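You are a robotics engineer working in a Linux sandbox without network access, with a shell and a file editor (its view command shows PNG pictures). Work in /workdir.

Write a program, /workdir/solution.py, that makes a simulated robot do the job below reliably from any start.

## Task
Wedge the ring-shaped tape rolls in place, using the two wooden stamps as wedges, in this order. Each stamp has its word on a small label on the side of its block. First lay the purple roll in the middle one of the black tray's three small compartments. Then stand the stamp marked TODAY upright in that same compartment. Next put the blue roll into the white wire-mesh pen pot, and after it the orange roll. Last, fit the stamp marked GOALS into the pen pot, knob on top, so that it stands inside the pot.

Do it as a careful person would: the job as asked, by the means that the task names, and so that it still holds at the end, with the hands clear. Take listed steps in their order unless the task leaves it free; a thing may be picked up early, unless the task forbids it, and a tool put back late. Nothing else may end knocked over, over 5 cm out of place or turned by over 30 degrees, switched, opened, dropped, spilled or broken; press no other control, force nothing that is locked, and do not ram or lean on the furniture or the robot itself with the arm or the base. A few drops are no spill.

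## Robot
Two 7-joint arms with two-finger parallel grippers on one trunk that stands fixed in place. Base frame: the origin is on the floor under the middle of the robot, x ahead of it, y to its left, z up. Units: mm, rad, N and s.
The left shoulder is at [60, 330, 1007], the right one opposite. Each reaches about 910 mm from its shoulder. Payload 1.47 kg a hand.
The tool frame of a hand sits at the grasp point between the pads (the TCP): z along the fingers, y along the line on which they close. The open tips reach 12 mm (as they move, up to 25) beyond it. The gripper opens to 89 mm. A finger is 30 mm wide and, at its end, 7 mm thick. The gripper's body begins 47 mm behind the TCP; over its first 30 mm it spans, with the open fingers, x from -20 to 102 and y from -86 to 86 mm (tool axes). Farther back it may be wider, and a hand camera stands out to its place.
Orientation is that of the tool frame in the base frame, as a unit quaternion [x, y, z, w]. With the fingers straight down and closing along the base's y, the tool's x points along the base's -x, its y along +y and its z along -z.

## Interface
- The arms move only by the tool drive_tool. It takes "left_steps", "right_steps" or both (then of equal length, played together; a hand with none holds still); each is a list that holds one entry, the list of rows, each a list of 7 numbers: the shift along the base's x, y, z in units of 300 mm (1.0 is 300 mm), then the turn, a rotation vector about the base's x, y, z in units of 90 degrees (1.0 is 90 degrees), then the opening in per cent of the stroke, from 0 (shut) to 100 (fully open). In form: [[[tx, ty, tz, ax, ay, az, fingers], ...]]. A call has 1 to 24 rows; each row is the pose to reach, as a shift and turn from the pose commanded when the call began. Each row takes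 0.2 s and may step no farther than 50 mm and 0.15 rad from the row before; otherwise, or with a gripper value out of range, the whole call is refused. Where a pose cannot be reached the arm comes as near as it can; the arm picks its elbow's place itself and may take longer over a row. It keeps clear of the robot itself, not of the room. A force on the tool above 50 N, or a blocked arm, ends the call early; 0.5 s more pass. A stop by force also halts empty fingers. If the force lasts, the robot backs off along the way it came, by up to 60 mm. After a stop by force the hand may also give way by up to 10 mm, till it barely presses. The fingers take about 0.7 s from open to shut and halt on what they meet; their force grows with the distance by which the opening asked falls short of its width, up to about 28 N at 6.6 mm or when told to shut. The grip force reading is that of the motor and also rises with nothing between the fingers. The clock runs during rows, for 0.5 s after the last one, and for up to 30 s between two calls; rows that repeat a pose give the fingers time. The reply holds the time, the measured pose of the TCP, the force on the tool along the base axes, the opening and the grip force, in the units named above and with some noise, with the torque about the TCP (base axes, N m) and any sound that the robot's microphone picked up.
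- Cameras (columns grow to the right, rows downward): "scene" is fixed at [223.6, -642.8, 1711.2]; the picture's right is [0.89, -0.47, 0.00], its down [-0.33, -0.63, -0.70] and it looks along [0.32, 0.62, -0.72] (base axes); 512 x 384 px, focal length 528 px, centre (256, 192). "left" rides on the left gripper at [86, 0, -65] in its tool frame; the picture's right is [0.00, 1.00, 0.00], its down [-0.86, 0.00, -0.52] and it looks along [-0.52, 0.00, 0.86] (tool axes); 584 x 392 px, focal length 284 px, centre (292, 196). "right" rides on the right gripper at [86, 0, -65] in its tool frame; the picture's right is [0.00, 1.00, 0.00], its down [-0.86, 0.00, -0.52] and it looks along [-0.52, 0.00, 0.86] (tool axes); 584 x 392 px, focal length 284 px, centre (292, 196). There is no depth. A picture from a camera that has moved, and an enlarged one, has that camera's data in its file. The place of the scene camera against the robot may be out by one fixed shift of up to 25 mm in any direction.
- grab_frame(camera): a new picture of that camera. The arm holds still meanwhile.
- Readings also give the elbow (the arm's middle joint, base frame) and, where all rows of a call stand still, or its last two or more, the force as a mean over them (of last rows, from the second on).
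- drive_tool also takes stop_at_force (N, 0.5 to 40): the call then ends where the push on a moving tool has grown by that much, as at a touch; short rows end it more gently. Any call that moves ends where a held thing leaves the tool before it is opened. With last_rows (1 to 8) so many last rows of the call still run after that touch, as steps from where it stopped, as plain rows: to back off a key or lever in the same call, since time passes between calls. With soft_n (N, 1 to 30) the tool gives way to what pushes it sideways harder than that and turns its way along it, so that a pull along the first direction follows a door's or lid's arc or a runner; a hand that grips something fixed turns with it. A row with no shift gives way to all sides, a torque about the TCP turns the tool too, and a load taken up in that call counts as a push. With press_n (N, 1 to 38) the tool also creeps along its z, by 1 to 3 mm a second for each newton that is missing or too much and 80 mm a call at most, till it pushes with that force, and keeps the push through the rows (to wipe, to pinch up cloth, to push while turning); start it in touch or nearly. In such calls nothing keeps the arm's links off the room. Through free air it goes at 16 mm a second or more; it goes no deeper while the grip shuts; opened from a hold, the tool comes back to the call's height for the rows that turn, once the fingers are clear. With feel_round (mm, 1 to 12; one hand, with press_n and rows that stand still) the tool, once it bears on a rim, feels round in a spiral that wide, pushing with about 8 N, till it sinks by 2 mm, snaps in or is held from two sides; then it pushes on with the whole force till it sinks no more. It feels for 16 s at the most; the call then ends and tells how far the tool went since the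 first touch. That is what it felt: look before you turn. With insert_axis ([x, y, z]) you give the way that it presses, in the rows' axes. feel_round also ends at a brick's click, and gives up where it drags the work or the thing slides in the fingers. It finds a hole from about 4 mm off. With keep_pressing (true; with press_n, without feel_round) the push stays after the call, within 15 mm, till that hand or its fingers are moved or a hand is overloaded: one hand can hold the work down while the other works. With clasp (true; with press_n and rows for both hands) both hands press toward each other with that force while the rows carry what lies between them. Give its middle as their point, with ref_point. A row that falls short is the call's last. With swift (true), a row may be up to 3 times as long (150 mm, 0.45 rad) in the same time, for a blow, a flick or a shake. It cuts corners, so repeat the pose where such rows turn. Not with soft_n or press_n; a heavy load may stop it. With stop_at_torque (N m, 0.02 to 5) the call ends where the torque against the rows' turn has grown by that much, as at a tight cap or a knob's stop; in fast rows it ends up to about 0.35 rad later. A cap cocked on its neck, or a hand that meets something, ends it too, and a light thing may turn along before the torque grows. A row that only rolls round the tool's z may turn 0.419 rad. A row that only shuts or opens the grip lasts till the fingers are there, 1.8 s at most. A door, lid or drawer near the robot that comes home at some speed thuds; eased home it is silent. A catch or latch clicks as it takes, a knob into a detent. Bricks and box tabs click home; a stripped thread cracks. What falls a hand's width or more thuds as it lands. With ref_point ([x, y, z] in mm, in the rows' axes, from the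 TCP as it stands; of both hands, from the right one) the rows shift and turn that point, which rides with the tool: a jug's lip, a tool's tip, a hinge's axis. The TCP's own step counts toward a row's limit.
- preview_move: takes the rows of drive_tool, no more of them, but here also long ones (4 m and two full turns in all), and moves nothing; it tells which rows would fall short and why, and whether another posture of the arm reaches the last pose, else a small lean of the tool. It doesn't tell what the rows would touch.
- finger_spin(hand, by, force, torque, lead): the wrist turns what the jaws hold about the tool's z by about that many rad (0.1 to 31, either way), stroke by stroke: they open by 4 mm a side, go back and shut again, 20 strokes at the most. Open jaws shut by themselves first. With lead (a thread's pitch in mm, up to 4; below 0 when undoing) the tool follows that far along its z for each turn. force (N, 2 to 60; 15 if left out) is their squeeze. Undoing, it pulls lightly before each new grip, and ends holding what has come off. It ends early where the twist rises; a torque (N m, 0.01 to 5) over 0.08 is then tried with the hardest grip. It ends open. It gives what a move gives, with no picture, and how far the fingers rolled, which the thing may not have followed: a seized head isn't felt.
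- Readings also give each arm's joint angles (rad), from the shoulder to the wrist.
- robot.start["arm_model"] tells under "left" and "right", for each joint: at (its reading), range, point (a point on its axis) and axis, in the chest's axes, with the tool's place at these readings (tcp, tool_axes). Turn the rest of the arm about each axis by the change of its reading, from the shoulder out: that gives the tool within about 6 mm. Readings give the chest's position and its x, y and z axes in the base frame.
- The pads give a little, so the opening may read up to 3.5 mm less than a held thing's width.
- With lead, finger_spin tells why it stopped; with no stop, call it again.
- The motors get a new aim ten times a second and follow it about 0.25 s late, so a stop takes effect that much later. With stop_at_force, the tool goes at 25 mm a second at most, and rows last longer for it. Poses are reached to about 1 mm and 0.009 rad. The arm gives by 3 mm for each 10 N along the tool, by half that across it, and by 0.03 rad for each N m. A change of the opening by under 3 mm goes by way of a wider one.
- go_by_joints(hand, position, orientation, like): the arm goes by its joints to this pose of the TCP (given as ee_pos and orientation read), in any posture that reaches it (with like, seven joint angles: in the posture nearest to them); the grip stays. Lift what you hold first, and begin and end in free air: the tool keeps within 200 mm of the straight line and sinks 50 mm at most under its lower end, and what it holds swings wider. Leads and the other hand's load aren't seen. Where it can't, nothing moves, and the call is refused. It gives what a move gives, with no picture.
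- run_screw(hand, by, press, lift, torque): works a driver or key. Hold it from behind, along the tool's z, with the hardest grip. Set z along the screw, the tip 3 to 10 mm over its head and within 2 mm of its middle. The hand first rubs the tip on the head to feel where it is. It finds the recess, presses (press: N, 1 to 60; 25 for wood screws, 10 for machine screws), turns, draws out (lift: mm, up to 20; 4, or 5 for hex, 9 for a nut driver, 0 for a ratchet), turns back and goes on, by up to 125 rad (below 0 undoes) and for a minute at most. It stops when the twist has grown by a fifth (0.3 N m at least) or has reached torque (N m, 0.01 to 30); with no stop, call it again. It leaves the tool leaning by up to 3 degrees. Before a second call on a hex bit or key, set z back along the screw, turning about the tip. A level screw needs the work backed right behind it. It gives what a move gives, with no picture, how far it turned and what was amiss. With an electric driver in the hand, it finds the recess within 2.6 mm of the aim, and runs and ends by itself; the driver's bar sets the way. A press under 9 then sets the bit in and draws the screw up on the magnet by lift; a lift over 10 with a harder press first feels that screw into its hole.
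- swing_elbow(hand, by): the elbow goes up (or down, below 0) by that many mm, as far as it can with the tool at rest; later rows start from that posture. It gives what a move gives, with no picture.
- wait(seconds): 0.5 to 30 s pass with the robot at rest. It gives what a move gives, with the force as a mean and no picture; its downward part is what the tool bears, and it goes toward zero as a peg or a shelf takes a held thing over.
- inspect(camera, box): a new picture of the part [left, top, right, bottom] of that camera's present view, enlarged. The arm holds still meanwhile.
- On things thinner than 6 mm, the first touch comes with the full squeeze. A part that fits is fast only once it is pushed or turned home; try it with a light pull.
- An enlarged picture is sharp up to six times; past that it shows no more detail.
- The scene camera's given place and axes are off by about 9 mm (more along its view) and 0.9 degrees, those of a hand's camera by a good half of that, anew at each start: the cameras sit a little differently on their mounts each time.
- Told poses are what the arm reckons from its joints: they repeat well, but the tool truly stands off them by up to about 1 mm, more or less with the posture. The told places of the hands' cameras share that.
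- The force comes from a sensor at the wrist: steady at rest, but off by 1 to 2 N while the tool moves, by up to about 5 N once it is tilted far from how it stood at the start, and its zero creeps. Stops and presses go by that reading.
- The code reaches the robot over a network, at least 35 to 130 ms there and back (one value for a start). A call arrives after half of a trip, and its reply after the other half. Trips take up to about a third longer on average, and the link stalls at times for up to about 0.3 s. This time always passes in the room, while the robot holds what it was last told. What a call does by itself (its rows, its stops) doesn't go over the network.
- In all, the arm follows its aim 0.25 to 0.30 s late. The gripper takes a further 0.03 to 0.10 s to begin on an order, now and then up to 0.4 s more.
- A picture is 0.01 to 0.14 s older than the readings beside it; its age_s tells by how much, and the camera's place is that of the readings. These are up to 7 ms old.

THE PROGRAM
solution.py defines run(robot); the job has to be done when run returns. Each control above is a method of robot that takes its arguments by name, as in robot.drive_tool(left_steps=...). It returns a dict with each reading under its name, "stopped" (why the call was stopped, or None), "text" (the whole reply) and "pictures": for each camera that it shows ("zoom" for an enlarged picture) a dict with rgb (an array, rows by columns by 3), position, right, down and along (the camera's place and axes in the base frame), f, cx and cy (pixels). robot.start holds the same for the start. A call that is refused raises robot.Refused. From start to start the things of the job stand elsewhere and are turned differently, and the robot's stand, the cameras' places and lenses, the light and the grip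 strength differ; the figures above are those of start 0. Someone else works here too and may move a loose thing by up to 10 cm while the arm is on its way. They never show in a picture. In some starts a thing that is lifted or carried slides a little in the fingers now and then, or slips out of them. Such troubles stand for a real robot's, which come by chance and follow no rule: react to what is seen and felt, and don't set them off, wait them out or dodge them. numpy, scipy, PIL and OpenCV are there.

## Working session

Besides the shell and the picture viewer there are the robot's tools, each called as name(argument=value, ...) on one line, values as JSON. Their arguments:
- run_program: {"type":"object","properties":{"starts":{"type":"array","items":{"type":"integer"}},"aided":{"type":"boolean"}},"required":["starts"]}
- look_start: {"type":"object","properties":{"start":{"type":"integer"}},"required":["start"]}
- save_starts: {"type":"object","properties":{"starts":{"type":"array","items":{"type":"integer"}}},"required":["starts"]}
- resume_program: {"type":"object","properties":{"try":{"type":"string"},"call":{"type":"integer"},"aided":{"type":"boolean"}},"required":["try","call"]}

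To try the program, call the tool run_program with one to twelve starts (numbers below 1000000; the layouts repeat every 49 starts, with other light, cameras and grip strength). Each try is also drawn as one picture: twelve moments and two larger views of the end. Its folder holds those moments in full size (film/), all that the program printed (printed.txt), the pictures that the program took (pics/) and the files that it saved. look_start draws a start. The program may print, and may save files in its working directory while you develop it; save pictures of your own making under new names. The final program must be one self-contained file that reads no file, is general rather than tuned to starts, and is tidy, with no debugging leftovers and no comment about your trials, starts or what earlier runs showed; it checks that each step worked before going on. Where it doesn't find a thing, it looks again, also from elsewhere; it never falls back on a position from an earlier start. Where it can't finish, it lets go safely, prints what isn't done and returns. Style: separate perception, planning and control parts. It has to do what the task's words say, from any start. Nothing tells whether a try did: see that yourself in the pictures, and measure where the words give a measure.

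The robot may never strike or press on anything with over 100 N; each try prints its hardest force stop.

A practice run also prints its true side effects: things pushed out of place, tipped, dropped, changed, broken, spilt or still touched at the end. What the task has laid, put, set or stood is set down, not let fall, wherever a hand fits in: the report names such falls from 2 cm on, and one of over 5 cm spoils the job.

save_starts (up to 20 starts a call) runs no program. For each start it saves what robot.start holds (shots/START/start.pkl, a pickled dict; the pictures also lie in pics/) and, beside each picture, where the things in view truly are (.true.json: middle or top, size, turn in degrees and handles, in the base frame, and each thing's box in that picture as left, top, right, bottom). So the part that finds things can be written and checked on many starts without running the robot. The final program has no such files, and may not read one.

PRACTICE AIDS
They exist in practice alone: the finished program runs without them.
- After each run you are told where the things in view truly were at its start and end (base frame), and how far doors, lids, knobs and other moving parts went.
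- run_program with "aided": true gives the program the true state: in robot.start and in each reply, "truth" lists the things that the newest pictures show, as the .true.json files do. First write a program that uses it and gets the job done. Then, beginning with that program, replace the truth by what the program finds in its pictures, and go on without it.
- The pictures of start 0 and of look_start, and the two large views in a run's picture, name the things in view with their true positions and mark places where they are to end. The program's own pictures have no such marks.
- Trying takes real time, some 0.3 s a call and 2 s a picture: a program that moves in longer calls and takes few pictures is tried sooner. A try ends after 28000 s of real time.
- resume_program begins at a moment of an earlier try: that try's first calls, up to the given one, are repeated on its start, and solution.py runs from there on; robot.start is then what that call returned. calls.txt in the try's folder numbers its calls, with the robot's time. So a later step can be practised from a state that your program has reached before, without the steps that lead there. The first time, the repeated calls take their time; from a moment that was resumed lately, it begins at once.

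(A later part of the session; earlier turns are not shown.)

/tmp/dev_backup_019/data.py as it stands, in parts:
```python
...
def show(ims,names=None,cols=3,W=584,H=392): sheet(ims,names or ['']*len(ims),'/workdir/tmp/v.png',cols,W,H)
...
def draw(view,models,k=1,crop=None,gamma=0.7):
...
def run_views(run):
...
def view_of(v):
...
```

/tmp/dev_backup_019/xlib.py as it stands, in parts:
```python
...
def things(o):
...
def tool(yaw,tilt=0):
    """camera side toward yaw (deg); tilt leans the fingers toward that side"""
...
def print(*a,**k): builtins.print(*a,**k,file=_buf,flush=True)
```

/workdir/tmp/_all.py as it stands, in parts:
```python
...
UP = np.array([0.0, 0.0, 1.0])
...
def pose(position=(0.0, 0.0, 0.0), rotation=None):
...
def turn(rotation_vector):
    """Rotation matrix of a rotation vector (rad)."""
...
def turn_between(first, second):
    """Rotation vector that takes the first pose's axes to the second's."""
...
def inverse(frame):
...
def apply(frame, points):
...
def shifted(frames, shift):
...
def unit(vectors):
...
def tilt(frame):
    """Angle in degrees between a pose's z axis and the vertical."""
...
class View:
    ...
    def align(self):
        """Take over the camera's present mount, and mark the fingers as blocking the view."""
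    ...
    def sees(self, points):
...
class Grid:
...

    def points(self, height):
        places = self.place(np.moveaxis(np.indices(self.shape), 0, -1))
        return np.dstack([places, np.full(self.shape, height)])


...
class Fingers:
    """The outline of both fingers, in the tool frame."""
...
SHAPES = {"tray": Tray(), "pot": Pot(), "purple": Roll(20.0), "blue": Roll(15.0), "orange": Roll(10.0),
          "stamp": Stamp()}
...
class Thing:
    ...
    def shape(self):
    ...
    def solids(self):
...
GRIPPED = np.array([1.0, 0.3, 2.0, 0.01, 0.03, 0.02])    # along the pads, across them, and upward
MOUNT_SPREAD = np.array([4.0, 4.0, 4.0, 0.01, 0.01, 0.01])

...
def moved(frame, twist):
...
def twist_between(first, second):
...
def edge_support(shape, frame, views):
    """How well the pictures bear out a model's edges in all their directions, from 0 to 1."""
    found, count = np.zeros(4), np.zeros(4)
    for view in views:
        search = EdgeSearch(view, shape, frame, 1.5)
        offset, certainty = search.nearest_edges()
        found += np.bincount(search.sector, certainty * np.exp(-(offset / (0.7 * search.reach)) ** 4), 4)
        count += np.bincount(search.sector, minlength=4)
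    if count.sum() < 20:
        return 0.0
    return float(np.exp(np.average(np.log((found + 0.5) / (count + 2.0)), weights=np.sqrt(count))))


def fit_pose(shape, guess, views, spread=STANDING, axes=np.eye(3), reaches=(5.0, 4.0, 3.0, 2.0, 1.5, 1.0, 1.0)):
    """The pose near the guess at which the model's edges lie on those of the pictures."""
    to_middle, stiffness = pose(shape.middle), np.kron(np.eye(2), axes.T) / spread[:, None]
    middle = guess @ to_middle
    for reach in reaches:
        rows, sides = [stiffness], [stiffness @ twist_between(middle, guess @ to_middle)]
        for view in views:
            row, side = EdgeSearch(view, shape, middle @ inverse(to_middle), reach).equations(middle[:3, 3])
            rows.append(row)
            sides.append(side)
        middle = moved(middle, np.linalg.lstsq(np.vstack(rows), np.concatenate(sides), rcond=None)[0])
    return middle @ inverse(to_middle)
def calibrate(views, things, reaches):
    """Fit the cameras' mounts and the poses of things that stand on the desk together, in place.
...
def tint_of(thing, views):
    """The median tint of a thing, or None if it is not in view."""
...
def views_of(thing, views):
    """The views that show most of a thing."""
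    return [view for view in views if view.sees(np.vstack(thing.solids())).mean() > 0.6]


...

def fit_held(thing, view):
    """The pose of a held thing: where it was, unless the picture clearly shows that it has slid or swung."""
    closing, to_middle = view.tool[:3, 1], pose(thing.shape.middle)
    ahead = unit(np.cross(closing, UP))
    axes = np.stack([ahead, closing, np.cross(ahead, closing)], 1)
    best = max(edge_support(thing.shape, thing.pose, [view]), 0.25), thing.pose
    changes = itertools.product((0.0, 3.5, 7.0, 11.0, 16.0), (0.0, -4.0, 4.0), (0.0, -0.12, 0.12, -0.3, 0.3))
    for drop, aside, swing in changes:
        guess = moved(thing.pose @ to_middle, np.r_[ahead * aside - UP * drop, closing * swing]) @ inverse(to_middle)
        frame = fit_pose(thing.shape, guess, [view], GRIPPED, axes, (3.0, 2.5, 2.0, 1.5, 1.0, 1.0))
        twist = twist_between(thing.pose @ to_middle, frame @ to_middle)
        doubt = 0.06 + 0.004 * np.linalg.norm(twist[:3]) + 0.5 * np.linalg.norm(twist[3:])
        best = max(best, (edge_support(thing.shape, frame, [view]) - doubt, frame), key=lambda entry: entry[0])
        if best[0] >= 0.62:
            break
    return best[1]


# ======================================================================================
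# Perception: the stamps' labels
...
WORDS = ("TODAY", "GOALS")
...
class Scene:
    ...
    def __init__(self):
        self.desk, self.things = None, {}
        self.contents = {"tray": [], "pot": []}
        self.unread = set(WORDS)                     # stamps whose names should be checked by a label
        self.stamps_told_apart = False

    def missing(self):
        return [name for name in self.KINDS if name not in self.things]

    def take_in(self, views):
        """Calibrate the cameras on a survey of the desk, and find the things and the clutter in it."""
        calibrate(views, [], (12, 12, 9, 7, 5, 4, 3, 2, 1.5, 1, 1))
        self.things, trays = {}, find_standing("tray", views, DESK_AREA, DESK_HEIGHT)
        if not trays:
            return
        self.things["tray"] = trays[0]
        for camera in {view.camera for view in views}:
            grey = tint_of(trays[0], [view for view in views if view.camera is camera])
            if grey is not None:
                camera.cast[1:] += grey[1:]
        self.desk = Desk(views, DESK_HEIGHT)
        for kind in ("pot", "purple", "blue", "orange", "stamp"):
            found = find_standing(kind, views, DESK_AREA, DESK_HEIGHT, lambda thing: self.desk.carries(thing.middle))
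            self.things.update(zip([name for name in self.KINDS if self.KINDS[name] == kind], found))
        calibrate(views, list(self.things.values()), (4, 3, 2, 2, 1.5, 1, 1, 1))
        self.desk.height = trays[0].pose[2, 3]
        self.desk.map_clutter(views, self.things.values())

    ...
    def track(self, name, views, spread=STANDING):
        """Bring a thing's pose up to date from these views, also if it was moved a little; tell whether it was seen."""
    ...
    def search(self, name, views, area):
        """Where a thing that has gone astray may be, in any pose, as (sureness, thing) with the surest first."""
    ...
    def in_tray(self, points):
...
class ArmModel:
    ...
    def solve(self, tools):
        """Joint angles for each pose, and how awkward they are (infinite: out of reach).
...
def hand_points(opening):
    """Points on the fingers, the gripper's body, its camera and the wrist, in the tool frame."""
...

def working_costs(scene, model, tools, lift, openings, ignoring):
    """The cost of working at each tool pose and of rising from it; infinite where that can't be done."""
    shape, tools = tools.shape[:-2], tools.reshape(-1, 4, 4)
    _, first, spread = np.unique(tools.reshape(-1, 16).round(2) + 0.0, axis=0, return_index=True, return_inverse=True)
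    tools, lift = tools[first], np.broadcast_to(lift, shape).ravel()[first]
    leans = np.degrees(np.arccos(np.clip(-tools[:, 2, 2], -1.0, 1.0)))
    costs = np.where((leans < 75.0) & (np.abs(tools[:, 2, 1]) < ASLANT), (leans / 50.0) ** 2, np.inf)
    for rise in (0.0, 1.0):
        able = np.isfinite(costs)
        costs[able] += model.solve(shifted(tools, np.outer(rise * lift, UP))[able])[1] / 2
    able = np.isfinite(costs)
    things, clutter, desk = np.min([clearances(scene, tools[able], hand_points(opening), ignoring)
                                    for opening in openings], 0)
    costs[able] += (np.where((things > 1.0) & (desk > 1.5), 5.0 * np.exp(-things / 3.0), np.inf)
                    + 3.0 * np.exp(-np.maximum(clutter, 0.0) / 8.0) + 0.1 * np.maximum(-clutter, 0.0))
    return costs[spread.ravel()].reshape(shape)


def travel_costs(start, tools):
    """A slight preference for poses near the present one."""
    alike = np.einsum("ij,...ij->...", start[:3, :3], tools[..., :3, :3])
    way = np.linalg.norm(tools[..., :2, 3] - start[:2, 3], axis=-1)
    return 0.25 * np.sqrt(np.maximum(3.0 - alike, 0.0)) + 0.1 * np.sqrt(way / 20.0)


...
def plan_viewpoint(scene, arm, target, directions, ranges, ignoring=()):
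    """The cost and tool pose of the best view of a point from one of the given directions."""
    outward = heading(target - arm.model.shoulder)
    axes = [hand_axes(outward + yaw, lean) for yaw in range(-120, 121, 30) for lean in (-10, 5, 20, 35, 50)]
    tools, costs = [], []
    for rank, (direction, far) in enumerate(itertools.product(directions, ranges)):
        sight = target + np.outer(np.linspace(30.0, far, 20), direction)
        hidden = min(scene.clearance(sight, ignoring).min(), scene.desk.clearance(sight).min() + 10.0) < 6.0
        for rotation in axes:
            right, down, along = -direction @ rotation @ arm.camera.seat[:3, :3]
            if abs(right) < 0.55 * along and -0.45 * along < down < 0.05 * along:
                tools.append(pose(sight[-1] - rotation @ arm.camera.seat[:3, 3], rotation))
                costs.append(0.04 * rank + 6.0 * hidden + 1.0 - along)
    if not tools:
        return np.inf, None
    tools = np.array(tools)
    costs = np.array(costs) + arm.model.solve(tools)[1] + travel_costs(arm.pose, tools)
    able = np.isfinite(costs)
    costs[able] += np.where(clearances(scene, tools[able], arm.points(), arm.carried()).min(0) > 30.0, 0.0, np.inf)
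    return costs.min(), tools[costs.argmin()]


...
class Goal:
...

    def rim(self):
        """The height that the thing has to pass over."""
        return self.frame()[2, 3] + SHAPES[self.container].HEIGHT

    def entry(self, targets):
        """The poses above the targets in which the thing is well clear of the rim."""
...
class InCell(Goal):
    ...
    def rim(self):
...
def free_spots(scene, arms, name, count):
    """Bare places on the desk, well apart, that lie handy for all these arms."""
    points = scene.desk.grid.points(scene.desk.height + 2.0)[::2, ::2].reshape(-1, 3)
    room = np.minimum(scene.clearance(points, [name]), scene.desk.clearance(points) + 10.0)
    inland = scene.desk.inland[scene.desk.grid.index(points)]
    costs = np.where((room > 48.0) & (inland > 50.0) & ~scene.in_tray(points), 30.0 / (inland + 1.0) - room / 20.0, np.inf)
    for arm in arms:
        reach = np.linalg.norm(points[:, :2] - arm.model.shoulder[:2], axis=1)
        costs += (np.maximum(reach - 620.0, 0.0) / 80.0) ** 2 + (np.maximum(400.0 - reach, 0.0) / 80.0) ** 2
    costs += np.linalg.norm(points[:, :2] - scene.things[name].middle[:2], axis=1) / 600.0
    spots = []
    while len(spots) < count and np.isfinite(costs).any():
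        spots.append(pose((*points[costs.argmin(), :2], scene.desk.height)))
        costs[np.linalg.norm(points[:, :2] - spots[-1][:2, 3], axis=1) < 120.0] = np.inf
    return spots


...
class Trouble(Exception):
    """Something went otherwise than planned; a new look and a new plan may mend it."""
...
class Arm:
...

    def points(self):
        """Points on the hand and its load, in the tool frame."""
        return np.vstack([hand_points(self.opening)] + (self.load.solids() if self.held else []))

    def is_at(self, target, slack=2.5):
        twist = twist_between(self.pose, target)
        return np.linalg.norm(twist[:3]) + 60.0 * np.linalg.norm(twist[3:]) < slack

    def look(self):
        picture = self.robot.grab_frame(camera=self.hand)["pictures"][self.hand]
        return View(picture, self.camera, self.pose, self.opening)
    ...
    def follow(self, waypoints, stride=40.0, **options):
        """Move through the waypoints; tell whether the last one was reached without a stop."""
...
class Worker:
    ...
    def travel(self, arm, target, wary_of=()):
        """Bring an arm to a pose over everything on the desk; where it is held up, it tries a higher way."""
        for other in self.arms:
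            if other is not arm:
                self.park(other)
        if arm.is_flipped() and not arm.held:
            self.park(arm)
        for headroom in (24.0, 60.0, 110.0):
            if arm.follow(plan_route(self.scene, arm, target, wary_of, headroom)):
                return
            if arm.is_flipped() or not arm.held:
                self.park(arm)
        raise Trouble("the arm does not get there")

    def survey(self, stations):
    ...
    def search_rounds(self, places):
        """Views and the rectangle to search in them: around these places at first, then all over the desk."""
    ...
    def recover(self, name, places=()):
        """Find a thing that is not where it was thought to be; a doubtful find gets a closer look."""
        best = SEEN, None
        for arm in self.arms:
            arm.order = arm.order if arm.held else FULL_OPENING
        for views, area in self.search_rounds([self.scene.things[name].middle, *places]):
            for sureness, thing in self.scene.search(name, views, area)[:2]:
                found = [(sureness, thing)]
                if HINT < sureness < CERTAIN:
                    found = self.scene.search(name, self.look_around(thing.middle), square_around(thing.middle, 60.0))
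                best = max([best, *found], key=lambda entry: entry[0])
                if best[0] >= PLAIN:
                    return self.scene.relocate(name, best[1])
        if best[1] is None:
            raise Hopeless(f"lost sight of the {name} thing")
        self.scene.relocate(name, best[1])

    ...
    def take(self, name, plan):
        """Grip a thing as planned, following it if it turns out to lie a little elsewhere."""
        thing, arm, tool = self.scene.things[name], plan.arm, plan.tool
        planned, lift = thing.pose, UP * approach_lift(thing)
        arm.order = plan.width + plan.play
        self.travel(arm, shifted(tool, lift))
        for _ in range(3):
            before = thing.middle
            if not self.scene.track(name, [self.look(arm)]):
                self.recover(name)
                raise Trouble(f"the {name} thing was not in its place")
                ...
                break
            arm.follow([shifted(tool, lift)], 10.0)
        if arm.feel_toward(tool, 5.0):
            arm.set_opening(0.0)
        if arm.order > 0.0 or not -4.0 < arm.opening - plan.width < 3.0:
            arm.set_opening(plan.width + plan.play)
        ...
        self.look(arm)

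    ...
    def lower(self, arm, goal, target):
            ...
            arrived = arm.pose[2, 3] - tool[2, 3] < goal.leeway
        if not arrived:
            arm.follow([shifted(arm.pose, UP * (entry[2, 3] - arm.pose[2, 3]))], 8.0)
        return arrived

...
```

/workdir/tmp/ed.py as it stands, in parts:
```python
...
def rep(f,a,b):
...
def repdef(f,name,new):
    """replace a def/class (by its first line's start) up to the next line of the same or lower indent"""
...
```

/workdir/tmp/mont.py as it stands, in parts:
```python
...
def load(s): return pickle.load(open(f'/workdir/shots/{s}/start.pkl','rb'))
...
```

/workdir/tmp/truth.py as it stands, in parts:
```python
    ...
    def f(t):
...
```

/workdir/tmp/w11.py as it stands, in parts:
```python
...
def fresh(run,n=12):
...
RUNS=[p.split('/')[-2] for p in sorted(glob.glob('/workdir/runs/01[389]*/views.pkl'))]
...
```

```bash
cd /workdir/tmp && cat > e41.py <<'EOF'
from ed import *
rep('p3','''        for view in views:
            view.align()
''','''        for view in views:
            view.align()


def calibrate_on_fingers(views):
    """A first measure of one camera's mount from the fingers alone, begun anew until their outline fits."""
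    camera, tries = views[0].camera, []

    def remount(mount):
        camera.mount = mount
        for view in views:
            view.align()

    for shift in sorted(itertools.product((0.0, -8.0, 8.0), (0.0, -8.0, 8.0), (0.0, -13.0, 13.0)), key=np.count_nonzero):
        remount(pose(shift))
        calibrate(views, [], (12, 12, 9, 7, 5, 4, 3, 2, 1.5, 1, 1))
        tries.append((np.mean([edge_support(Fingers(view.opening), view.tool, [view]) for view in views]), camera.mount))
        if tries[-1][0] > 0.76:
            break
    remount(max(tries, key=lambda entry: entry[0])[1])
''')
rep('p3','MOUNT_SPREAD = np.array([4.0, 4.0, 4.0,','MOUNT_SPREAD = np.array([4.0, 4.0, 7.0,')
rep('p4','''        calibrate(views, [], (12, 12, 9, 7, 5, 4, 3, 2, 1.5, 1, 1))
        self.things, trays''','''        by_camera = [[view for view in views if view.camera is camera] for camera in {view.camera for view in views}]
        for own_views in by_camera:
            calibrate_on_fingers(own_views)
        self.things, trays''')
rep('p4','''        for camera in {view.camera for view in views}:
            grey = tint_of(trays[0], [view for view in views if view.camera is camera])
            if grey is not None:
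                camera.cast[1:] += grey[1:]
''','''        for own_views in by_camera:
            grey = tint_of(trays[0], own_views)
            if grey is not None:
                own_views[0].camera.cast[1:] += grey[1:]
''')
EOF
python3 e41.py; cd ..; cat > tmp/w12.py <<'EOF'
import sys; sys.path.insert(0,'/workdir/dev'); sys.path.insert(0,'/workdir/tmp')
from data import *
from w11 import fresh,RUNS
rng=np.random.default_rng(int(sys.argv[1]))
for run in RUNS[int(sys.argv[1])::2]:
    W,cams=fresh(run); out=[]
    for h,c in cams.items():
        w=[x for x in W if x.camera is c]; calibrate_on_fingers(w); true=w[0].told@c.mount; base=[x.told@c.mount for x in w]
        for k in range(3):
            err=moved(np.eye(4),rng.normal(0,2.0,6)*[3.5,3.5,6.3,.007,.007,.007])
            for x,b in zip(w,base): x.told=b@inverse(err)
            t0=time.time(); calibrate_on_fingers(w); d=twist_between(true,w[0].told@c.mount)
            out.append('%s%.1f/%.1f(%.0fs)'%('BAD%s'%err[:3,3].round() if np.linalg.norm(d[:3])>1.5 else '',np.linalg.norm(d[:3]),57*np.linalg.norm(d[3:]),time.time()-t0))
    print(run,*out,flush=True)
EOF
(OMP_NUM_THREADS=1 python3 tmp/w12.py 0 > tmp/o0.txt &  OMP_NUM_THREADS=1 python3 tmp/w12.py 1 > tmp/o1.txt; wait); cat tmp/o0.txt tmp/o1.txt
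```

```text
013_start10 0.1/0.1(0s) 0.3/0.1(1s) 0.3/0.1(4s) 0.4/0.2(0s) 0.3/0.1(0s) 0.3/0.1(0s)
013_start12 0.5/0.2(1s) 0.0/0.0(0s) 0.3/0.1(2s) 0.3/0.2(2s) 0.1/0.0(1s) 0.4/0.2(1s)
013_start14 0.4/0.2(1s) 0.2/0.1(0s) 0.2/0.1(1s) 0.0/0.0(0s) 0.2/0.1(0s) 0.4/0.2(0s)
013_start2 0.2/0.1(1s) 0.1/0.1(1s) 0.2/0.1(0s) 0.2/0.1(2s) 0.4/0.2(0s) 0.4/0.2(4s)
013_start5 0.2/0.1(0s) 0.4/0.2(0s) 0.4/0.2(0s) 0.2/0.1(1s) 0.2/0.1(1s) 0.8/0.3(0s)
013_start7 0.3/0.1(0s) 0.4/0.2(0s) 0.5/0.3(0s) 0.4/0.2(0s) 0.4/0.2(0s) 0.3/0.2(0s)
018_start12 0.5/0.3(0s) 0.4/0.2(0s) 0.3/0.1(0s) 0.7/0.3(3s) 0.2/0.1(2s) 0.0/0.0(1s)
018_start17 0.2/0.1(1s) 0.2/0.1(2s) 0.2/0.1(0s) 0.6/0.3(3s) 0.4/0.2(0s) BAD[ -2.  -4. -37.]13.2/6.0(6s)
019_start12 0.2/0.1(1s) 0.3/0.2(0s) 0.5/0.3(0s) 0.2/0.1(0s) 0.4/0.2(1s) 0.3/0.2(1s)
019_start18 0.1/0.0(0s) 0.2/0.1(0s) 0.5/0.3(0s) 0.3/0.1(0s) 0.5/0.3(5s) 0.2/0.1(1s)
019_start21 0.1/0.1(2s) 0.3/0.1(0s) 0.2/0.1(1s) 0.4/0.2(0s) 0.3/0.1(1s) 0.1/0.0(0s)
013_start11 0.1/0.0(0s) 0.3/0.2(0s) 0.3/0.2(0s) 0.4/0.2(0s) BAD[-19. -13.  -2.]19.7/7.7(9s) 0.4/0.2(6s)
013_start13 0.2/0.1(0s) 0.2/0.1(0s) 0.2/0.1(0s) 0.7/0.3(0s) 0.2/0.1(0s) 0.2/0.1(1s)
013_start15 0.4/0.2(0s) 0.1/0.0(0s) 0.3/0.1(0s) 0.4/0.2(0s) 0.3/0.1(0s) 0.2/0.1(0s)
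013_start4 0.5/0.2(2s) 0.6/0.2(0s) BAD[ 11. -11. -31.]36.2/3.5(7s) 0.2/0.1(2s) 0.2/0.1(0s) 0.5/0.2(0s)
013_start6 0.1/0.1(0s) 0.4/0.2(0s) 0.4/0.2(1s) 0.6/0.3(0s) 0.2/0.1(0s) 0.1/0.1(1s)
013_start8 0.6/0.3(0s) 0.1/0.1(1s) 0.6/0.3(2s) 0.5/0.2(1s) 0.4/0.2(0s) 0.2/0.1(0s)
018_start16 0.1/0.0(0s) 0.3/0.1(0s) 0.3/0.1(0s) 0.3/0.1(0s) 0.5/0.2(0s) 0.1/0.1(0s)
018_start6 0.3/0.1(0s) 0.5/0.2(0s) 0.3/0.1(0s) 0.8/0.4(3s) 0.3/0.2(1s) 0.3/0.2(0s)
019_start16 0.3/0.1(1s) 0.5/0.2(0s) 0.2/0.1(0s) 0.5/0.2(0s) 0.4/0.2(0s) 0.1/0.0(1s)
019_start19 0.1/0.1(0s) 0.4/0.2(0s) 0.2/0.1(3s) 0.4/0.2(1s) 0.3/0.2(0s) 0.2/0.1(0s)
019_start22 0.2/0.1(0s) 0.9/0.4(2s) 0.4/0.2(1s) 0.4/0.2(0s) 0.5/0.2(0s) 0.1/0.0(0s)
```

```bash
cd /workdir && (OMP_NUM_THREADS=1 python3 tmp/w9.py 018 019_start16 019_start19 > tmp/o0.txt &  OMP_NUM_THREADS=1 python3 tmp/w9.py 019_start18 019_start2 > tmp/o1.txt; wait); cat tmp/o0.txt tmp/o1.txt | cut -c1-170
```

```text
018_start12 23 TODAY [(0.73, 0.91, 642, 70, 769, 118)] 1.4
018_start16 16 purple [(0.88, 0.67, 716, -120, 764, 0), (0.85, 0.61, 717, -120, 760, 0)] 1.5
018_start16 31 TODAY [(0.68, 0.86, 650, -190, 765, 109), (np.float64(0.1), 0.24, 870, -252, 823, 51), (np.float64(0.04), 0.24, 881, -271, 799, 126)] 3.5
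018_start16 34 TODAY [(0.75, 0.75, 651, -191, 765, 109), (0.25, 0.58, 523, -407, 769, 141)] 2.9
018_start17 16 purple [(0.85, 0.65, 640, -109, 763, 0), (0.64, 0.56, 640, -109, 759, 0)] 1.6
018_start17 31 TODAY [(0.71, 0.85, 615, -277, 810, 0), (0.71, 0.85, 615, -277, 810, 0), (0.28, 0.71, 599, -277, 765, 160), (np.float64(0.1), 0.24, 424, -322, 786, 145), (
018_start17 50 orange [(0.83, 0.69, 641, 310, 754, 0), (0.83, 0.69, 641, 310, 754, 0), (np.float64(0.09), 0.21, 575, 253, 770, 62), (np.float64(0.08), 0.31, 537, 173, 764
018_start6 16 purple [(0.84, 0.6, 691, -131, 776, 47), (np.float64(0.28), 0.37, 692, -129, 759, 0)] 1.3
018_start6 21 purple [(0.85, 0.66, 709, -37, 763, 0), (0.77, 0.59, 709, -37, 759, 0)] 1.3
018_start6 36 TODAY [(np.float64(0.14), 0.4, 659, -321, 810, 0), (np.float64(0.12), 0.47, 651, -306, 765, 144), (np.float64(0.09), 0.31, 556, -420, 765, 150), (np.float64
018_start6 39 TODAY [(0.22, 0.69, 660, -306, 768, 139), (np.float64(0.08), 0.22, 400, -214, 765, 121), (np.float64(0.08), 0.29, 553, -427, 761, 157), (np.float64(0.0), 0.
018_start6 43 TODAY [(0.59, 0.83, 669, -352, 765, 112), (0.28, 0.63, 562, -464, 761, 146), (0.25, 0.61, 556, -433, 762, 166), (np.float64(0.0), 0.0, 741, -486, 810, 0)] 3
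018_start6 47 TODAY [(np.float64(0.25), 0.53, 562, -463, 765, 151), (np.float64(0.21), 0.3, 922, -552, 827, 53), (np.float64(0.2), 0.35, 957, -571, 802, 105)] 3.0
018_start6 64 TODAY [(0.71, 0.73, 729, -370, 766, 89), (0.31, 0.56, 544, -484, 760, 114), (0.28, 0.61, 556, -435, 762, 166), (np.float64(0.0), 0.01, 800, -249, 810, 0)] 4
018_start6 67 TODAY [(0.71, 0.77, 729, -370, 764, 88), (np.float64(0.26), 0.53, 556, -434, 762, 140)] 3.9
018_start6 87 orange [(np.float64(0.78), 0.53, 568, 426, 754, 0), (np.float64(0.77), 0.53, 568, 426, 754, 0), (np.float64(0.16), 0.22, 414, 438, 768, 67)] 3.8
019_start16 16 purple [(0.86, 0.66, 723, -111, 763, 0), (np.float64(0.45), 0.46, 723, -111, 759, 0)] 1.5
019_start16 18 purple [(0.89, 0.53, 730, -136, 763, 0), (np.float64(0.44), 0.39, 729, -139, 759, 0)] 1.0
019_start16 32 TODAY [(0.79, 0.72, 716, 10, 769, 108)] 1.3
019_start16 40 TODAY [(0.79, 0.87, 541, 71, 765, 90), (np.float64(0.12), 0.41, 579, 45, 776, 140), (np.float64(0.08), 0.28, 525, 47, 835, 153)] 3.7
019_start16 49 blue [(np.float64(0.55), 0.44, 714, 279, 761, 1), (np.float64(0.27), 0.36, 714, 279, 757, 0), (np.float64(0.09), 0.18, 792, 194, 799, 35), (np.float64(0.08
019_start16 51 blue [(np.float64(0.49), 0.38, 715, 279, 761, 1), (np.float64(0.34), 0.31, 716, 280, 757, 0), (np.float64(0.21), 0.27, 745, 292, 836, 57)] 1.7
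019_start16 56 orange [(0.83, 0.62, 650, 335, 754, 0), (0.83, 0.63, 650, 335, 754, 0), (np.float64(0.21), 0.38, 581, 204, 845, 32), (np.float64(0.21), 0.29, 466, 420, 768
019_start16 66 GOALS [(np.float64(0.15), 0.33, 453, 102, 765, 110), (np.float64(0.12), 0.25, 457, 41, 761, 122), (np.float64(0.09), 0.23, 453, 184, 765, 115)] 3.7
019_start16 69 GOALS [(np.float64(0.09), 0.21, 445, -359, 765, 141), (np.float64(0.07), 0.21, 494, -347, 822, 57), (np.float64(0.06), 0.14, 452, -296, 761, 139)] 3.8
019_start16 82 GOALS [(np.float64(0.11), 0.3, 1008, 383, 807, 118), (np.float64(0.09), 0.25, 1003, 341, 778, 126), (np.float64(0.06), 0.26, 989, 372, 839, 17), (np.float6
019_start16 84 GOALS [(0.34, 0.58, 776, -36, 765, 147)] 1.1
019_start16 94 GOALS [(0.33, 0.56, 776, -35, 763, 147), (0.27, 0.57, 800, -53, 769, 163)] 1.1
019_start16 95 GOALS [(np.float64(0.1), 0.3, 1000, 326, 784, 149), (np.float64(0.1), 0.3, 985, 358, 827, 45), (np.float64(0.1), 0.29, 1007, 370, 806, 109)] 1.2
019_start19 24 purple [(0.84, 0.57, 553, -16, 764, 0), (np.float64(0.28), 0.4, 551, -17, 760, 0)] 1.6
019_start19 35 TODAY [(0.65, 0.81, 546, -232, 765, 131), (np.float64(0.11), 0.29, 412, 72, 765, 135), (np.float64(0.0), 0.0, 754, -38, 811, 0)] 3.2
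019_start19 38 TODAY [(0.66, 0.87, 546, -232, 765, 131)] 1.7
019_start19 46 TODAY [(0.74, 0.82, 513, 105, 766, 90)] 2.2
019_start19 55 blue [(np.float64(0.05), 0.27, 558, 101, 790, 58), (np.float64(0.04), 0.29, 725, 136, 782, 80), (np.float64(0.04), 0.17, 483, 174, 778, 42)] 3.3
019_start19 58 blue [(np.float64(0.57), 0.52, 665, 178, 762, 2)] 1.5
019_start19 67 GOALS [(0.7, 0.84, 769, 52, 765, 108), (0.27, 0.69, 579, -34, 766, 128)] 4.3
019_start18 18 purple [(0.85, 0.63, 503, -129, 764, 0), (np.float64(0.42), 0.48, 503, -130, 760, 0)] 1.5
019_start18 33 blue [(np.float64(0.62), 0.54, 636, 250, 761, 1), (np.float64(0.33), 0.38, 635, 250, 757, 0), (np.float64(0.06), 0.18, 434, 232, 773, 39)] 2.4
019_start18 36 blue [(0.69, 0.55, 636, 251, 762, 1), (np.float64(0.3), 0.37, 636, 247, 757, 0)] 1.5
019_start18 41 orange [(0.67, 0.68, 619, 272, 769, 29), (np.float64(0.19), 0.33, 504, 55, 831, 46), (np.float64(0.1), 0.2, 520, 160, 775, 80)] 3.3
019_start18 44 orange [(np.float64(0.2), 0.5, 503, -17, 800, 62)] 2.4
019_start18 47 orange [(np.float64(0.08), 0.21, 657, 135, 765, 46), (np.float64(0.07), 0.14, 510, 132, 765, 52), (np.float64(0.06), 0.16, 525, 157, 798, 61)] 3.3
019_start18 50 orange [(np.float64(0.21), 0.21, 360, 267, 779, 81), (np.float64(0.13), 0.21, 355, 415, 767, 42)] 2.9
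019_start18 53 orange [(np.float64(0.08), 0.14, 362, 193, 775, 62)] 1.3
019_start18 66 orange [] 0.2
019_start18 77 orange [(np.float64(0.46), 0.42, 465, -7, 875, 49), (np.float64(0.14), 0.42, 509, -18, 775, 68)] 2.1
019_start21 24 TODAY [(0.66, 0.88, 556, -72, 793, 66)] 1.5
019_start21 27 TODAY [(0.7, 0.87, 556, -72, 794, 65)] 1.7
019_start22 21 TODAY [(np.float64(0.29), 0.48, 773, 26, 769, 118), (np.float64(0.26), 0.46, 801, -20, 769, 125), (np.float64(0.02), 0.16, 835, -158, 765, 127)] 1.9
019_start22 23 TODAY [(0.75, 0.76, 773, 27, 769, 118)] 1.1
019_start22 33 TODAY [(0.76, 0.89, 542, -60, 766, 89), (np.float64(0.05), 0.15, 402, 128, 761, 112)] 3.5
019_start22 42 blue [(np.float64(0.48), 0.44, 601, 356, 774, 49), (np.float64(0.07), 0.21, 519, 150, 776, 31), (np.float64(0.03), 0.16, 510, 209, 772, 60)] 2.8
019_start22 45 blue [(np.float64(0.59), 0.51, 601, 356, 774, 50)] 1.4
019_start22 54 GOALS [(0.63, 0.8, 569, -77, 766, 90)] 1.7
019_start22 57 GOALS [(0.65, 0.86, 569, -76, 766, 89)] 1.7
019_start22 71 GOALS [(np.float64(0.47), 0.51, 635, 343, 838, 42), (np.float64(0.31), 0.48, 608, 341, 796, 148), (np.float64(0.12), 0.27, 675, 335, 789, 112), (np.float64
019_start22 74 GOALS [(0.62, 0.77, 635, 343, 838, 20), (0.3, 0.65, 616, 335, 795, 158)] 1.8
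```

```bash
cd /workdir && awk '$1>209 && $1<365' runs/019_start12/log.txt | sed -E 's/ +/ /g; s/ q .*(STOP|$)/ \1/' | grep -v VIEW | cut -c1-170 | head -75
```

```text
 209.2 c88 . drive l 6 [647.2 93.6 927.4 y30 l-10 r-0] w 88.7 F [-1.0, 0.3, 0.4] 
 209.2 c89 = search TODAY (V,V,V) ([584.8 -68.4],[704.8 51.6]) -> ((0.66,stamp[628.6 -60.5 797.6 y-125 l-58 r29]),(0.24,stamp[646.0 13.6 818.8 y-142.8 t97.5]),(0.22,stamp
 209.2 c89 = plan_transfer S (left,right) TODAY StampInCell -> T(18.3 left w31+15 [645.0 -7.6 788.0 y-93 l5 r0] OnDesk) cpu 12.6
 209.2 c89 > take TODAY T(18.3 left w31+15 [645.0 -7.6 788.0 y-93 l5 r0] OnDesk)
 230.2 c90 . drive l 21 [645.9 -7.0 844.2 y-93 l5 r0] w 46.1 F [0.0, 0.6, 0.2] 
 230.2 c91 = track TODAY (V) -> True [628.8 -58.9 797.6 y-125 l-58 r29] s0.74 ERR [ 0.3 1. -0.5] yaw 0.5 
 234.2 c92 . drive l 12 f [645.0 -5.8 786.9 y-93 l5 r-0] w 46.1 F [-0.5, 0.3, 0.7] 
 235.6 c93 . drive l 2 [644.8 -6.1 786.9 y-93 l5 r-0] w 30.7 F [-0.4, 0.2, 0.5] 
 237.1 c94 . drive l 4 [644.7 -6.5 812.5 y-93 l5 r-0] w 30.7 F [-0.5, 0.5, 0.0] 
 237.1 c95 = fit_held stamp[628.2 -59.3 823.2 y-125 l-58 r29] V -> [627.9 -60.0 825.1 y-127 l-55 r29] s0.58 d[ 2.2 0.1 0.9 -1.7 2.5 0.9] ERR [-0.5 -1.1 -0.7] yaw 1.2 cpu 
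 237.1 c95 > line_up left OnDesk
 242.0 c96 . drive l 15 [502.1 89.0 819.7 y-14 l3 r-2] w 30.7 F [-0.2, -1.1, 16.4] 
 243.7 c97 . drive l 5 [499.0 90.9 811.3 y-14 l3 r-1] w 31.3 F [0.9, -0.4, 15.2] 
 243.7 c98 = fit_held stamp[548.5 63.5 821.5 y-47 l-57 r29] V -> [548.5 63.5 821.5 y-47 l-57 r29] s0.27 d[0. 0. 0. 0. 0. 0.] ERR [2.7 0.8 1.2] yaw -29.7 cpu 1.1
 243.7 c98 < line_up -> [548.0 63.8 793.6 y-47 l-58 r29] 
 243.7 c98 > lower left OnDesk [548.0 63.8 793.6 y-47 l-58 r29]
 246.0 c99 . drive l 3 f [499.1 91.1 811.0 y-14 l2 r-1] w 30.7 F [-0.2, 0.6, 1.7] 
 246.9 c100 . drive l 1 [499.2 91.0 811.2 y-14 l3 r-1] w 30.7 F [-0.1, 0.2, 1.2] 
 246.9 c100 < lower -> False 
 246.9 c100 > line_up left OnDesk
 247.7 c101 . drive l 1 [499.2 90.9 811.3 y-14 l2 r-2] w 30.7 F [-0.5, -0.1, 0.6] 
 247.7 c102 = fit_held stamp[548.8 63.5 821.0 y-47 l-58 r29] V -> [546.5 65.3 817.7 y-43 l-63 r31] s0.38 d[-5. -0.2 -1.1 0.4 -4.6 -1.1] ERR [-1. 2.4 0.3] yaw -34.6 cpu 1.
 250.3 c103 . drive l 1 [501.5 89.2 811.9 y-14 l7 r-1] w 30.7 F [-0.3, -0.5, 5.2] 
 250.3 c104 = fit_held stamp[547.9 63.4 822.6 y-47 l-58 r29] V -> [547.9 63.4 822.6 y-47 l-58 r29] s0.36 d[0. 0. 0. 0. 0. 0.] ERR [-1.2 2.3 0.4] yaw -28.3 cpu 1.4
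 250.3 c104 < line_up -> [548.0 63.8 793.6 y-47 l-58 r29] 
 250.3 c104 > lower left OnDesk [548.0 63.8 793.6 y-47 l-58 r29]
 252.9 c105 . drive l 3 f [501.2 90.1 811.8 y-15 l7 r-1] w 30.7 F [0.2, 0.2, 1.2] 
 253.7 c106 . drive l 1 [501.1 89.9 812.0 y-15 l7 r-1] w 30.7 F [0.2, -0.4, 0.9] 
 253.7 c106 < lower -> False 
 253.7 c106 > line_up left OnDesk
 254.6 c107 . drive l 1 [501.6 89.7 811.9 y-15 l7 r-2] w 30.7 F [-2.3, 0.4, 5.1] 
 254.6 c108 = fit_held stamp[547.6 63.2 822.3 y-47 l-58 r29] V -> [547.6 63.2 822.3 y-47 l-58 r29] s0.33 d[0. 0. 0. 0. 0. 0.] ERR [-1.2 2.7 0.3] yaw -28.1 cpu 1.4
 254.6 c108 < line_up -> [548.0 63.8 793.6 y-47 l-58 r29] 
 254.6 c108 > lower left OnDesk [548.0 63.8 793.6 y-47 l-58 r29]
 257.3 c109 . drive l 3 f [502.3 89.8 811.9 y-15 l7 r-2] w 30.7 F [0.7, 0.3, 1.2] 
 258.2 c110 . drive l 1 [502.2 89.7 811.9 y-15 l7 r-2] w 30.7 F [0.5, 0.8, 1.4] 
 258.2 c110 < lower -> False 
 258.2 c110 > put_aside left
 258.2 c110 > line_up left OnDesk
 258.2 c110 > line_up left OnDesk
 264.4 c111 . drive l 23 [510.6 69.3 810.0 y105 l7 r-2] w 30.4 F [-0.9, -0.9, 2.1] 
 264.4 c112 = fit_held stamp[510.0 122.4 820.6 y73 l-58 r29] V -> [510.0 122.4 820.6 y73 l-58 r29] s0.19 d[0. 0. 0. 0. 0. 0.] ERR [ 0.1 -7.2 -2.5] yaw -18.2 cpu 1.2
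 264.4 c112 < line_up -> [510.0 122.4 793.4 y73 l-58 r29] 
 264.4 c112 > lower left OnDesk [510.0 122.4 793.4 y73 l-58 r29]
 267.0 c113 . drive l 3 f [510.7 69.7 808.5 y105 l7 r-1] w 30.4 F [0.0, -0.8, 1.1] 
 267.8 c114 . drive l 1 [510.4 69.9 810.3 y105 l7 r-1] w 30.4 F [0.3, -0.6, 0.2] 
 267.8 c114 < lower -> False 
 267.8 c114 > line_up left OnDesk
 268.7 c115 . drive l 1 [510.5 69.9 810.2 y105 l7 r-2] w 30.4 F [0.3, 0.0, 0.0] 
 268.7 c116 = fit_held stamp[510.2 123.0 820.6 y73 l-58 r29] V -> [510.2 123.0 820.6 y73 l-58 r29] s0.17 d[0. 0. 0. 0. 0. 0.] ERR [ 0.1 -6.6 -2.4] yaw -17.5 cpu 1.2
 268.7 c116 < line_up -> [510.0 122.4 793.4 y73 l-58 r29] 
 268.7 c116 > lower left OnDesk [510.0 122.4 793.4 y73 l-58 r29]
 271.2 c117 . drive l 3 f [510.6 69.2 809.0 y105 l7 r-2] w 30.4 F [0.1, -0.4, 0.7] 
 272.0 c118 . drive l 1 [510.4 69.3 809.5 y105 l7 r-2] w 30.4 F [0.1, 0.1, 0.1] 
 272.0 c118 < lower -> False 
 272.0 c118 > line_up left OnDesk
 272.9 c119 . drive l 1 [510.5 69.3 810.5 y105 l7 r-2] w 30.4 F [-0.2, 0.2, -0.2] 
 272.9 c120 = fit_held stamp[510.2 122.4 820.9 y73 l-58 r29] V -> [510.2 122.4 820.9 y73 l-58 r29] s0.18 d[0. 0. 0. 0. 0. 0.] ERR [ 0.1 -7.2 -3.1] yaw -17.5 cpu 1.1
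 272.9 c120 < line_up -> [510.0 122.4 793.4 y73 l-58 r29] 
 272.9 c120 > lower left OnDesk [510.0 122.4 793.4 y73 l-58 r29]
 275.2 c121 . drive l 3 f [511.0 69.2 808.4 y105 l7 r-2] w 30.4 F [0.1, -0.3, 0.1] 
 276.5 c122 . drive l 2 f [510.9 69.0 808.2 y105 l7 r-2] w 30.4 F [0.1, -0.5, 0.5] 
 277.3 c123 . drive l 1 [510.4 70.1 810.4 y105 l7 r-2] w 30.4 F [0.2, -0.3, -0.1] 
 277.3 c123 < lower -> False 
 277.3 c123 > line_up left OnDesk
 283.0 c124 . drive l 23 [498.0 118.2 807.5 y-30 l6 r4] w 30.7 F [0.3, 1.1, 0.8] 
 288.4 c125 . drive l 23 [520.0 84.6 806.2 y-166 l4 r10] w 30.4 F [0.1, -0.4, 0.2] 
 290.4 c126 . drive l 7 [526.1 77.2 809.9 y159 l4 r11] w 30.4 F [0.1, -0.4, 0.4] 
 290.4 c127 = fit_held stamp[481.9 106.6 820.8 y123 l-52 r41] V -> [481.9 106.6 820.8 y123 l-52 r41] s0.19 d[0. 0. 0. 0. 0. 0.] ERR [ 7.9 -3.6 -4.3] yaw -29.0 cpu 1.1
 290.4 c127 < line_up -> [481.9 106.2 793.4 y123 l-52 r41] 
 290.4 c127 > lower left OnDesk [481.9 106.2 793.4 y123 l-52 r41]
 293.4 c128 . drive l 3 f [526.5 76.6 803.6 y158 l4 r11] w 30.4 F [0.3, -0.8, 0.9] 
 294.2 c129 . drive l 1 f [525.8 77.2 803.7 y158 l4 r11] w 30.4 F [0.3, -0.7, 0.5] 
 295.4 c130 . drive l 2 f [526.1 77.0 803.3 y158 l4 r11] w 30.4 F [0.6, -0.3, 0.4] 
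 296.2 c131 . drive l 1 [525.9 77.1 809.7 y158 l4 r11] w 30.4 F [0.4, -0.6, -0.1] 
```

```bash
cd /workdir/tmp && cat > e42.py <<'EOF'
from ed import *
repdef('p4','def fit_held','''
def fit_held(thing, view):
    """The pose of a held thing: where it was, unless the picture clearly shows that it has slid or swung."""
    closing, to_middle = view.tool[:3, 1], pose(thing.shape.middle)
    ahead = unit(np.cross(closing, UP))
    axes = np.stack([ahead, closing, np.cross(ahead, closing)], 1)
    best = max(edge_support(thing.shape, thing.pose, [view]), 0.25), thing.pose
    slides = itertools.product((0.0, 3.5, 7.0, 11.0, 16.0), (0.0, -4.0, 4.0), (0.0, -0.12, 0.12, -0.3, 0.3))
    swings = itertools.product((0.0, 4.0), (0.0,), np.arange(0.4, 5.9, 0.11) if thing.kind == "stamp" else ())
    for drop, aside, swing in itertools.chain(slides, swings):
        guess = moved(thing.pose @ to_middle, np.r_[ahead * aside - UP * drop, closing * swing]) @ inverse(to_middle)
        frame = fit_pose(thing.shape, guess, [view], GRIPPED, axes, (3.0, 2.5, 2.0, 1.5, 1.0, 1.0))
        twist = twist_between(thing.pose @ to_middle, frame @ to_middle)
        doubt = 0.06 + 0.004 * np.linalg.norm(twist[:3]) + 0.5 * min(np.linalg.norm(twist[3:]), 0.3)
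        best = max(best, (edge_support(thing.shape, frame, [view]) - doubt, frame), key=lambda entry: entry[0])
        if best[0] >= 0.62:
            break
    return best[1]
''')
rep('p4','''    return [view for view in views if view.sees(np.vstack(thing.solids())).mean() > 0.6]
''','''    points = apply(thing.pose, np.vstack([thing.shape.swatch, *thing.shape.solids]))
    return [view for view in views if view.sees(points).mean() > 0.6]
''')
rep('p4','''        self.stamps_told_apart = False

''','''        self.stamps_told_apart = False
        self.setbacks = []                           # tool poses at which something went wrong

''')
rep('p5','''def working_costs(scene''','''def setback_costs(scene, tools):
    """A strong dislike of poses like those at which something went wrong before."""
    costs = np.zeros(len(tools))
    for setback in scene.setbacks:
        way, angle = separation(setback, tools)
        costs += 4.0 * (way + 60.0 * angle < 35.0)
    return costs


def working_costs(scene''')
rep('p5','''    return costs[spread.ravel()].reshape(shape)
''','''    return (costs + setback_costs(scene, tools))[spread.ravel()].reshape(shape)
''')
repdef('p5','def travel_costs','')
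rep('p5','''def setback_costs(scene''','''def separation(start, tools):
    """The level distance of poses from one pose, and about the angle between their axes."""
    alike = np.einsum("ij,...ij->...", start[:3, :3], tools[..., :3, :3])
    return np.linalg.norm(tools[..., :2, 3] - start[:2, 3], axis=-1), np.sqrt(np.maximum(3.0 - alike, 0.0))


def travel_costs(start, tools):
    """A slight preference for poses near the present one."""
    way, angle = separation(start, tools)
    return 0.25 * angle + 0.1 * np.sqrt(way / 20.0)


def setback_costs(scene''')
rep('p5','''arm.model.solve(tools)[1] + travel_costs(arm.pose, tools)
    able''','''arm.model.solve(tools)[1] + travel_costs(arm.pose, tools) + setback_costs(scene, tools)
    able''')
rep('p5','''    def rim(self):
        return self.rest[2, 3] + 15.0
''','''    def rim(self):
        """A toppled thing may have swung down in the fingers."""
        return self.rest[2, 3] + (15.0 if tilt(self.rest) < 30.0 else SHAPES[self.kind].height - 20.0)
''')
rep('p5','''    costs = np.where((room > 48.0) & (inland > 50.0) & ~scene.in_tray(points), 30.0 / (inland + 1.0) - room / 20.0, np.inf)
''','''    free = (room > 48.0) & (inland > 50.0) & ~scene.in_tray(points)
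    costs = np.where(free, 6.0 * np.exp(-inland / 50.0) - room / 20.0, np.inf)
''')
repdef('p6','def points','''
    def points(self):
        """Points on the hand and its load, in the tool frame; a load that is held askew may swing between the pads."""
        points = [hand_points(self.opening)]
        if self.held:
            middle, askew = self.load.middle, tilt(self.pose @ self.load.pose) > 30.0
            points += [(np.vstack(self.load.solids()) - middle) @ turn([0.0, swing, 0.0]) + middle
                       for swing in np.radians(np.arange(0, 360, 30 if askew else 360))]
        return np.vstack(points)
''')
rep('p6','''        raise Trouble("the arm does not get there")
''','''        self.scene.setbacks.append(target)
        raise Trouble("the arm does not get there")
''')
rep('p6','''            arm.follow([shifted(tool, lift)], 10.0)
            self.recover(name)
''','''            arm.follow([shifted(tool, lift)], 10.0)
            self.scene.setbacks.append(tool)
            self.recover(name)
''')
rep('p6','''        if not arrived:
            arm.follow(''','''        if not arrived:
            self.scene.setbacks.append(tool)
            arm.follow(''')
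rep('p6','''        for views, area in self.search_rounds([self.scene.things[name].middle, *places]):
            for sureness''','''        for views, area in self.search_rounds([self.scene.things[name].middle, *places]):
            for container in self.scene.contents:
                if container != name and views_of(self.scene.things[container], views):
                    self.scene.track(container, views)
            for sureness''')
EOF
python3 e42.py; cd ..; cat > tmp/w13.py <<'EOF'
import sys; sys.path.insert(0,'/workdir/dev'); sys.path.insert(0,'/workdir/tmp')
from data import *
ims=[];names=[]
for run in sys.argv[1:]:
  V=run_views(run)
  for k,v in enumerate(V):
    if v['held'] in WORDS:
        w=view_of(v); th=Thing('stamp',v['tool']@v['load']); t0=time.time(); f=fit_held(th,w)
        s0,s=edge_support(th.shape,th.pose,[w]),edge_support(th.shape,f,[w]); a=np.degrees(np.linalg.norm(turn_between(th.pose,f)))
        if a>8 or s<0.5:
            print(run,k,'%.2f>%.2f'%(s0,s),'ang %.0f tilt %.0f'%(a,tilt(f)),'%.1fs'%(time.time()-t0))
            ims.append(draw(w,[(th.shape,f)],1,(Thing('stamp',f).middle,292,260))); names.append(f'{run} {k} {s:.2f} {a:.0f}')
if ims: show(ims[:18],names[:18],6,292,260)
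EOF
python3 tmp/w13.py 019_start12 019_start16 019_start19 019_start21 019_start22 018_start12 018_start16 018_start6 013_start2 013_start4 013_start5
```

```text
019_start12 30 0.27>0.27 ang 0 tilt 118 2.4s
019_start12 31 0.25>0.38 ang 5 tilt 113 2.3s
019_start12 32 0.36>0.36 ang 0 tilt 118 2.8s
019_start12 33 0.33>0.33 ang 0 tilt 117 3.2s
019_start12 34 0.19>0.19 ang 0 tilt 118 2.8s
019_start12 35 0.17>0.17 ang 0 tilt 117 2.7s
019_start12 36 0.18>0.18 ang 0 tilt 117 2.6s
019_start12 37 0.19>0.19 ang 0 tilt 118 2.6s
019_start12 38 0.19>0.19 ang 0 tilt 118 2.6s
019_start12 39 0.19>0.19 ang 0 tilt 117 2.6s
019_start12 40 0.23>0.23 ang 0 tilt 118 2.6s
019_start12 41 0.22>0.22 ang 0 tilt 118 2.6s
019_start12 42 0.23>0.23 ang 0 tilt 118 2.6s
019_start12 43 0.22>0.22 ang 0 tilt 117 2.6s
019_start12 44 0.24>0.24 ang 0 tilt 117 2.4s
019_start12 45 0.23>0.23 ang 0 tilt 117 3.2s
019_start12 46 0.17>0.17 ang 0 tilt 118 2.7s
018_start6 69 0.32>0.84 ang 51 tilt 68 2.7s
018_start6 76 0.62>0.83 ang 10 tilt 10 0.3s
018_start6 97 0.31>0.42 ang 1 tilt 1 2.8s
```

View /workdir/tmp/v.png

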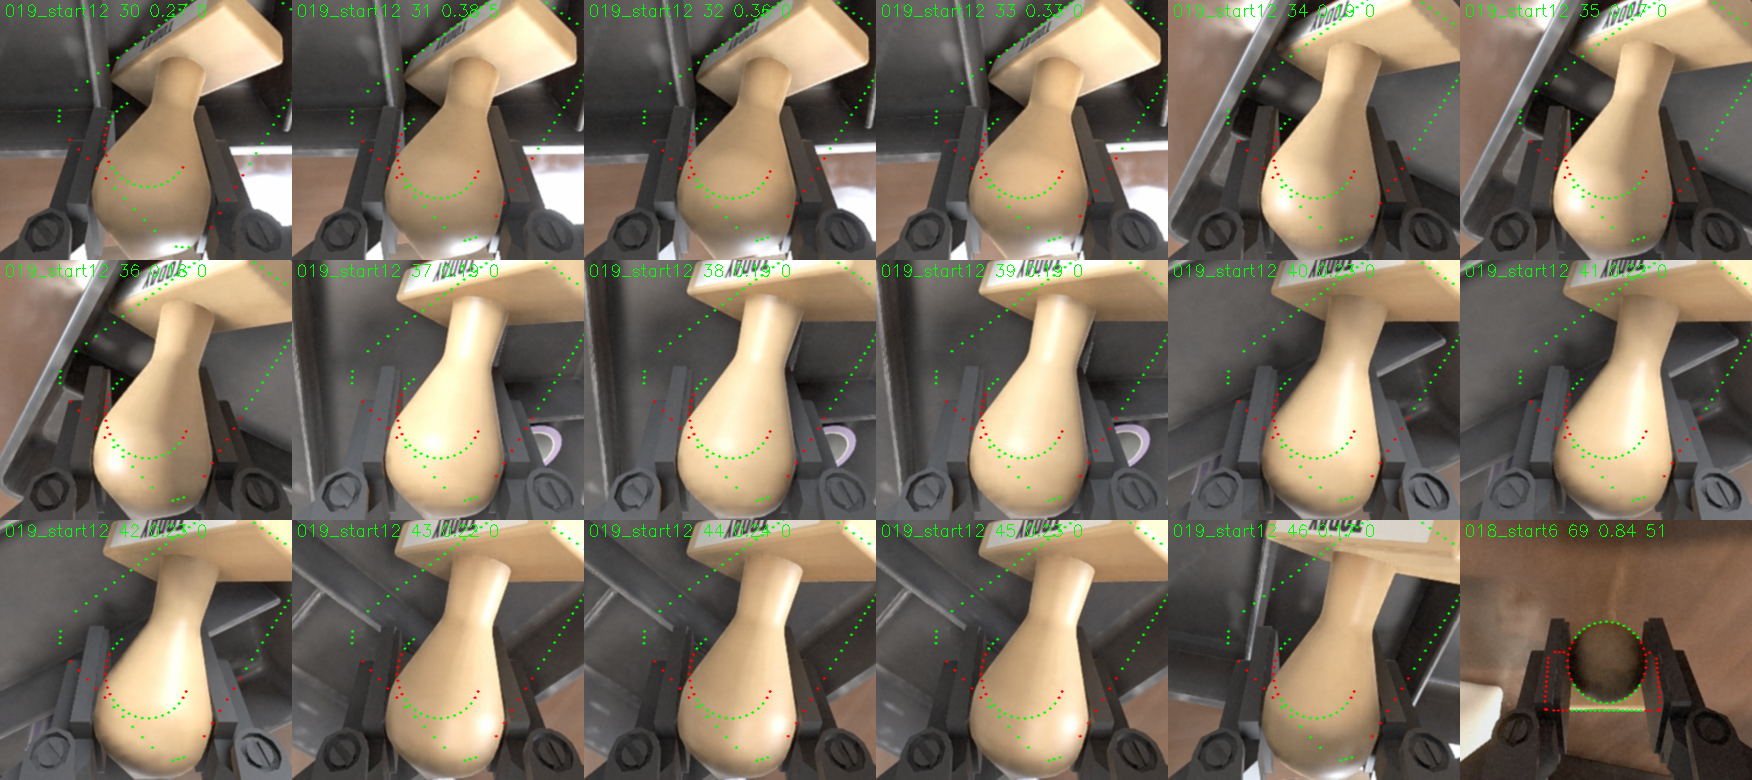

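```bash
cd /workdir && python3 - <<'EOF'
import glob,re,collections
import numpy as np
D=collections.defaultdict(list)
for p in sorted(glob.glob('runs/01[3-9]*/log.txt')):
    for l in open(p):
        m=re.search(r'fit_held (\w+)\[(.*?)\] V -> \[.*?\] s(0\.\d+)',l)
        if m:
            t=re.search(r't([\d.]+)',m.group(2)); t=float(t.group(1)) if t else 120
            D[m.group(1),t>30].append((float(m.group(3)),p[5:-8]))
for k,v in sorted(D.items()):
    v.sort(); print(k,len(v),'median %.2f'%np.median([a for a,b in v]),[x for x in v if x[1]!='019_start12'][:5])
EOF
```

```text
('blue', False) 34 median 0.78 [(0.69, '013_start12'), (0.7, '013_start6'), (0.72, '013_start4'), (0.73, '013_start7'), (0.73, '018_start17')]
('orange', False) 44 median 0.78 [(0.65, '013_start12'), (0.67, '019_start19'), (0.7, '013_start4'), (0.71, '013_start15'), (0.71, '019_start16')]
('purple', False) 49 median 0.83 [(0.69, '018_start17'), (0.71, '019_start21'), (0.73, '013_start14'), (0.73, '019_start18'), (0.74, '013_start11')]
('purple', True) 1 median 0.86 [(0.86, '018_start6')]
('stamp', False) 103 median 0.76 [(0.42, '018_start6'), (0.62, '013_start14'), (0.62, '013_start14'), (0.64, '013_start10'), (0.64, '019_start19')]
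('stamp', True) 44 median 0.62 [(0.52, '019_start19'), (0.54, '019_start19'), (0.58, '018_start6'), (0.71, '019_start21'), (0.71, '019_start22')]
```

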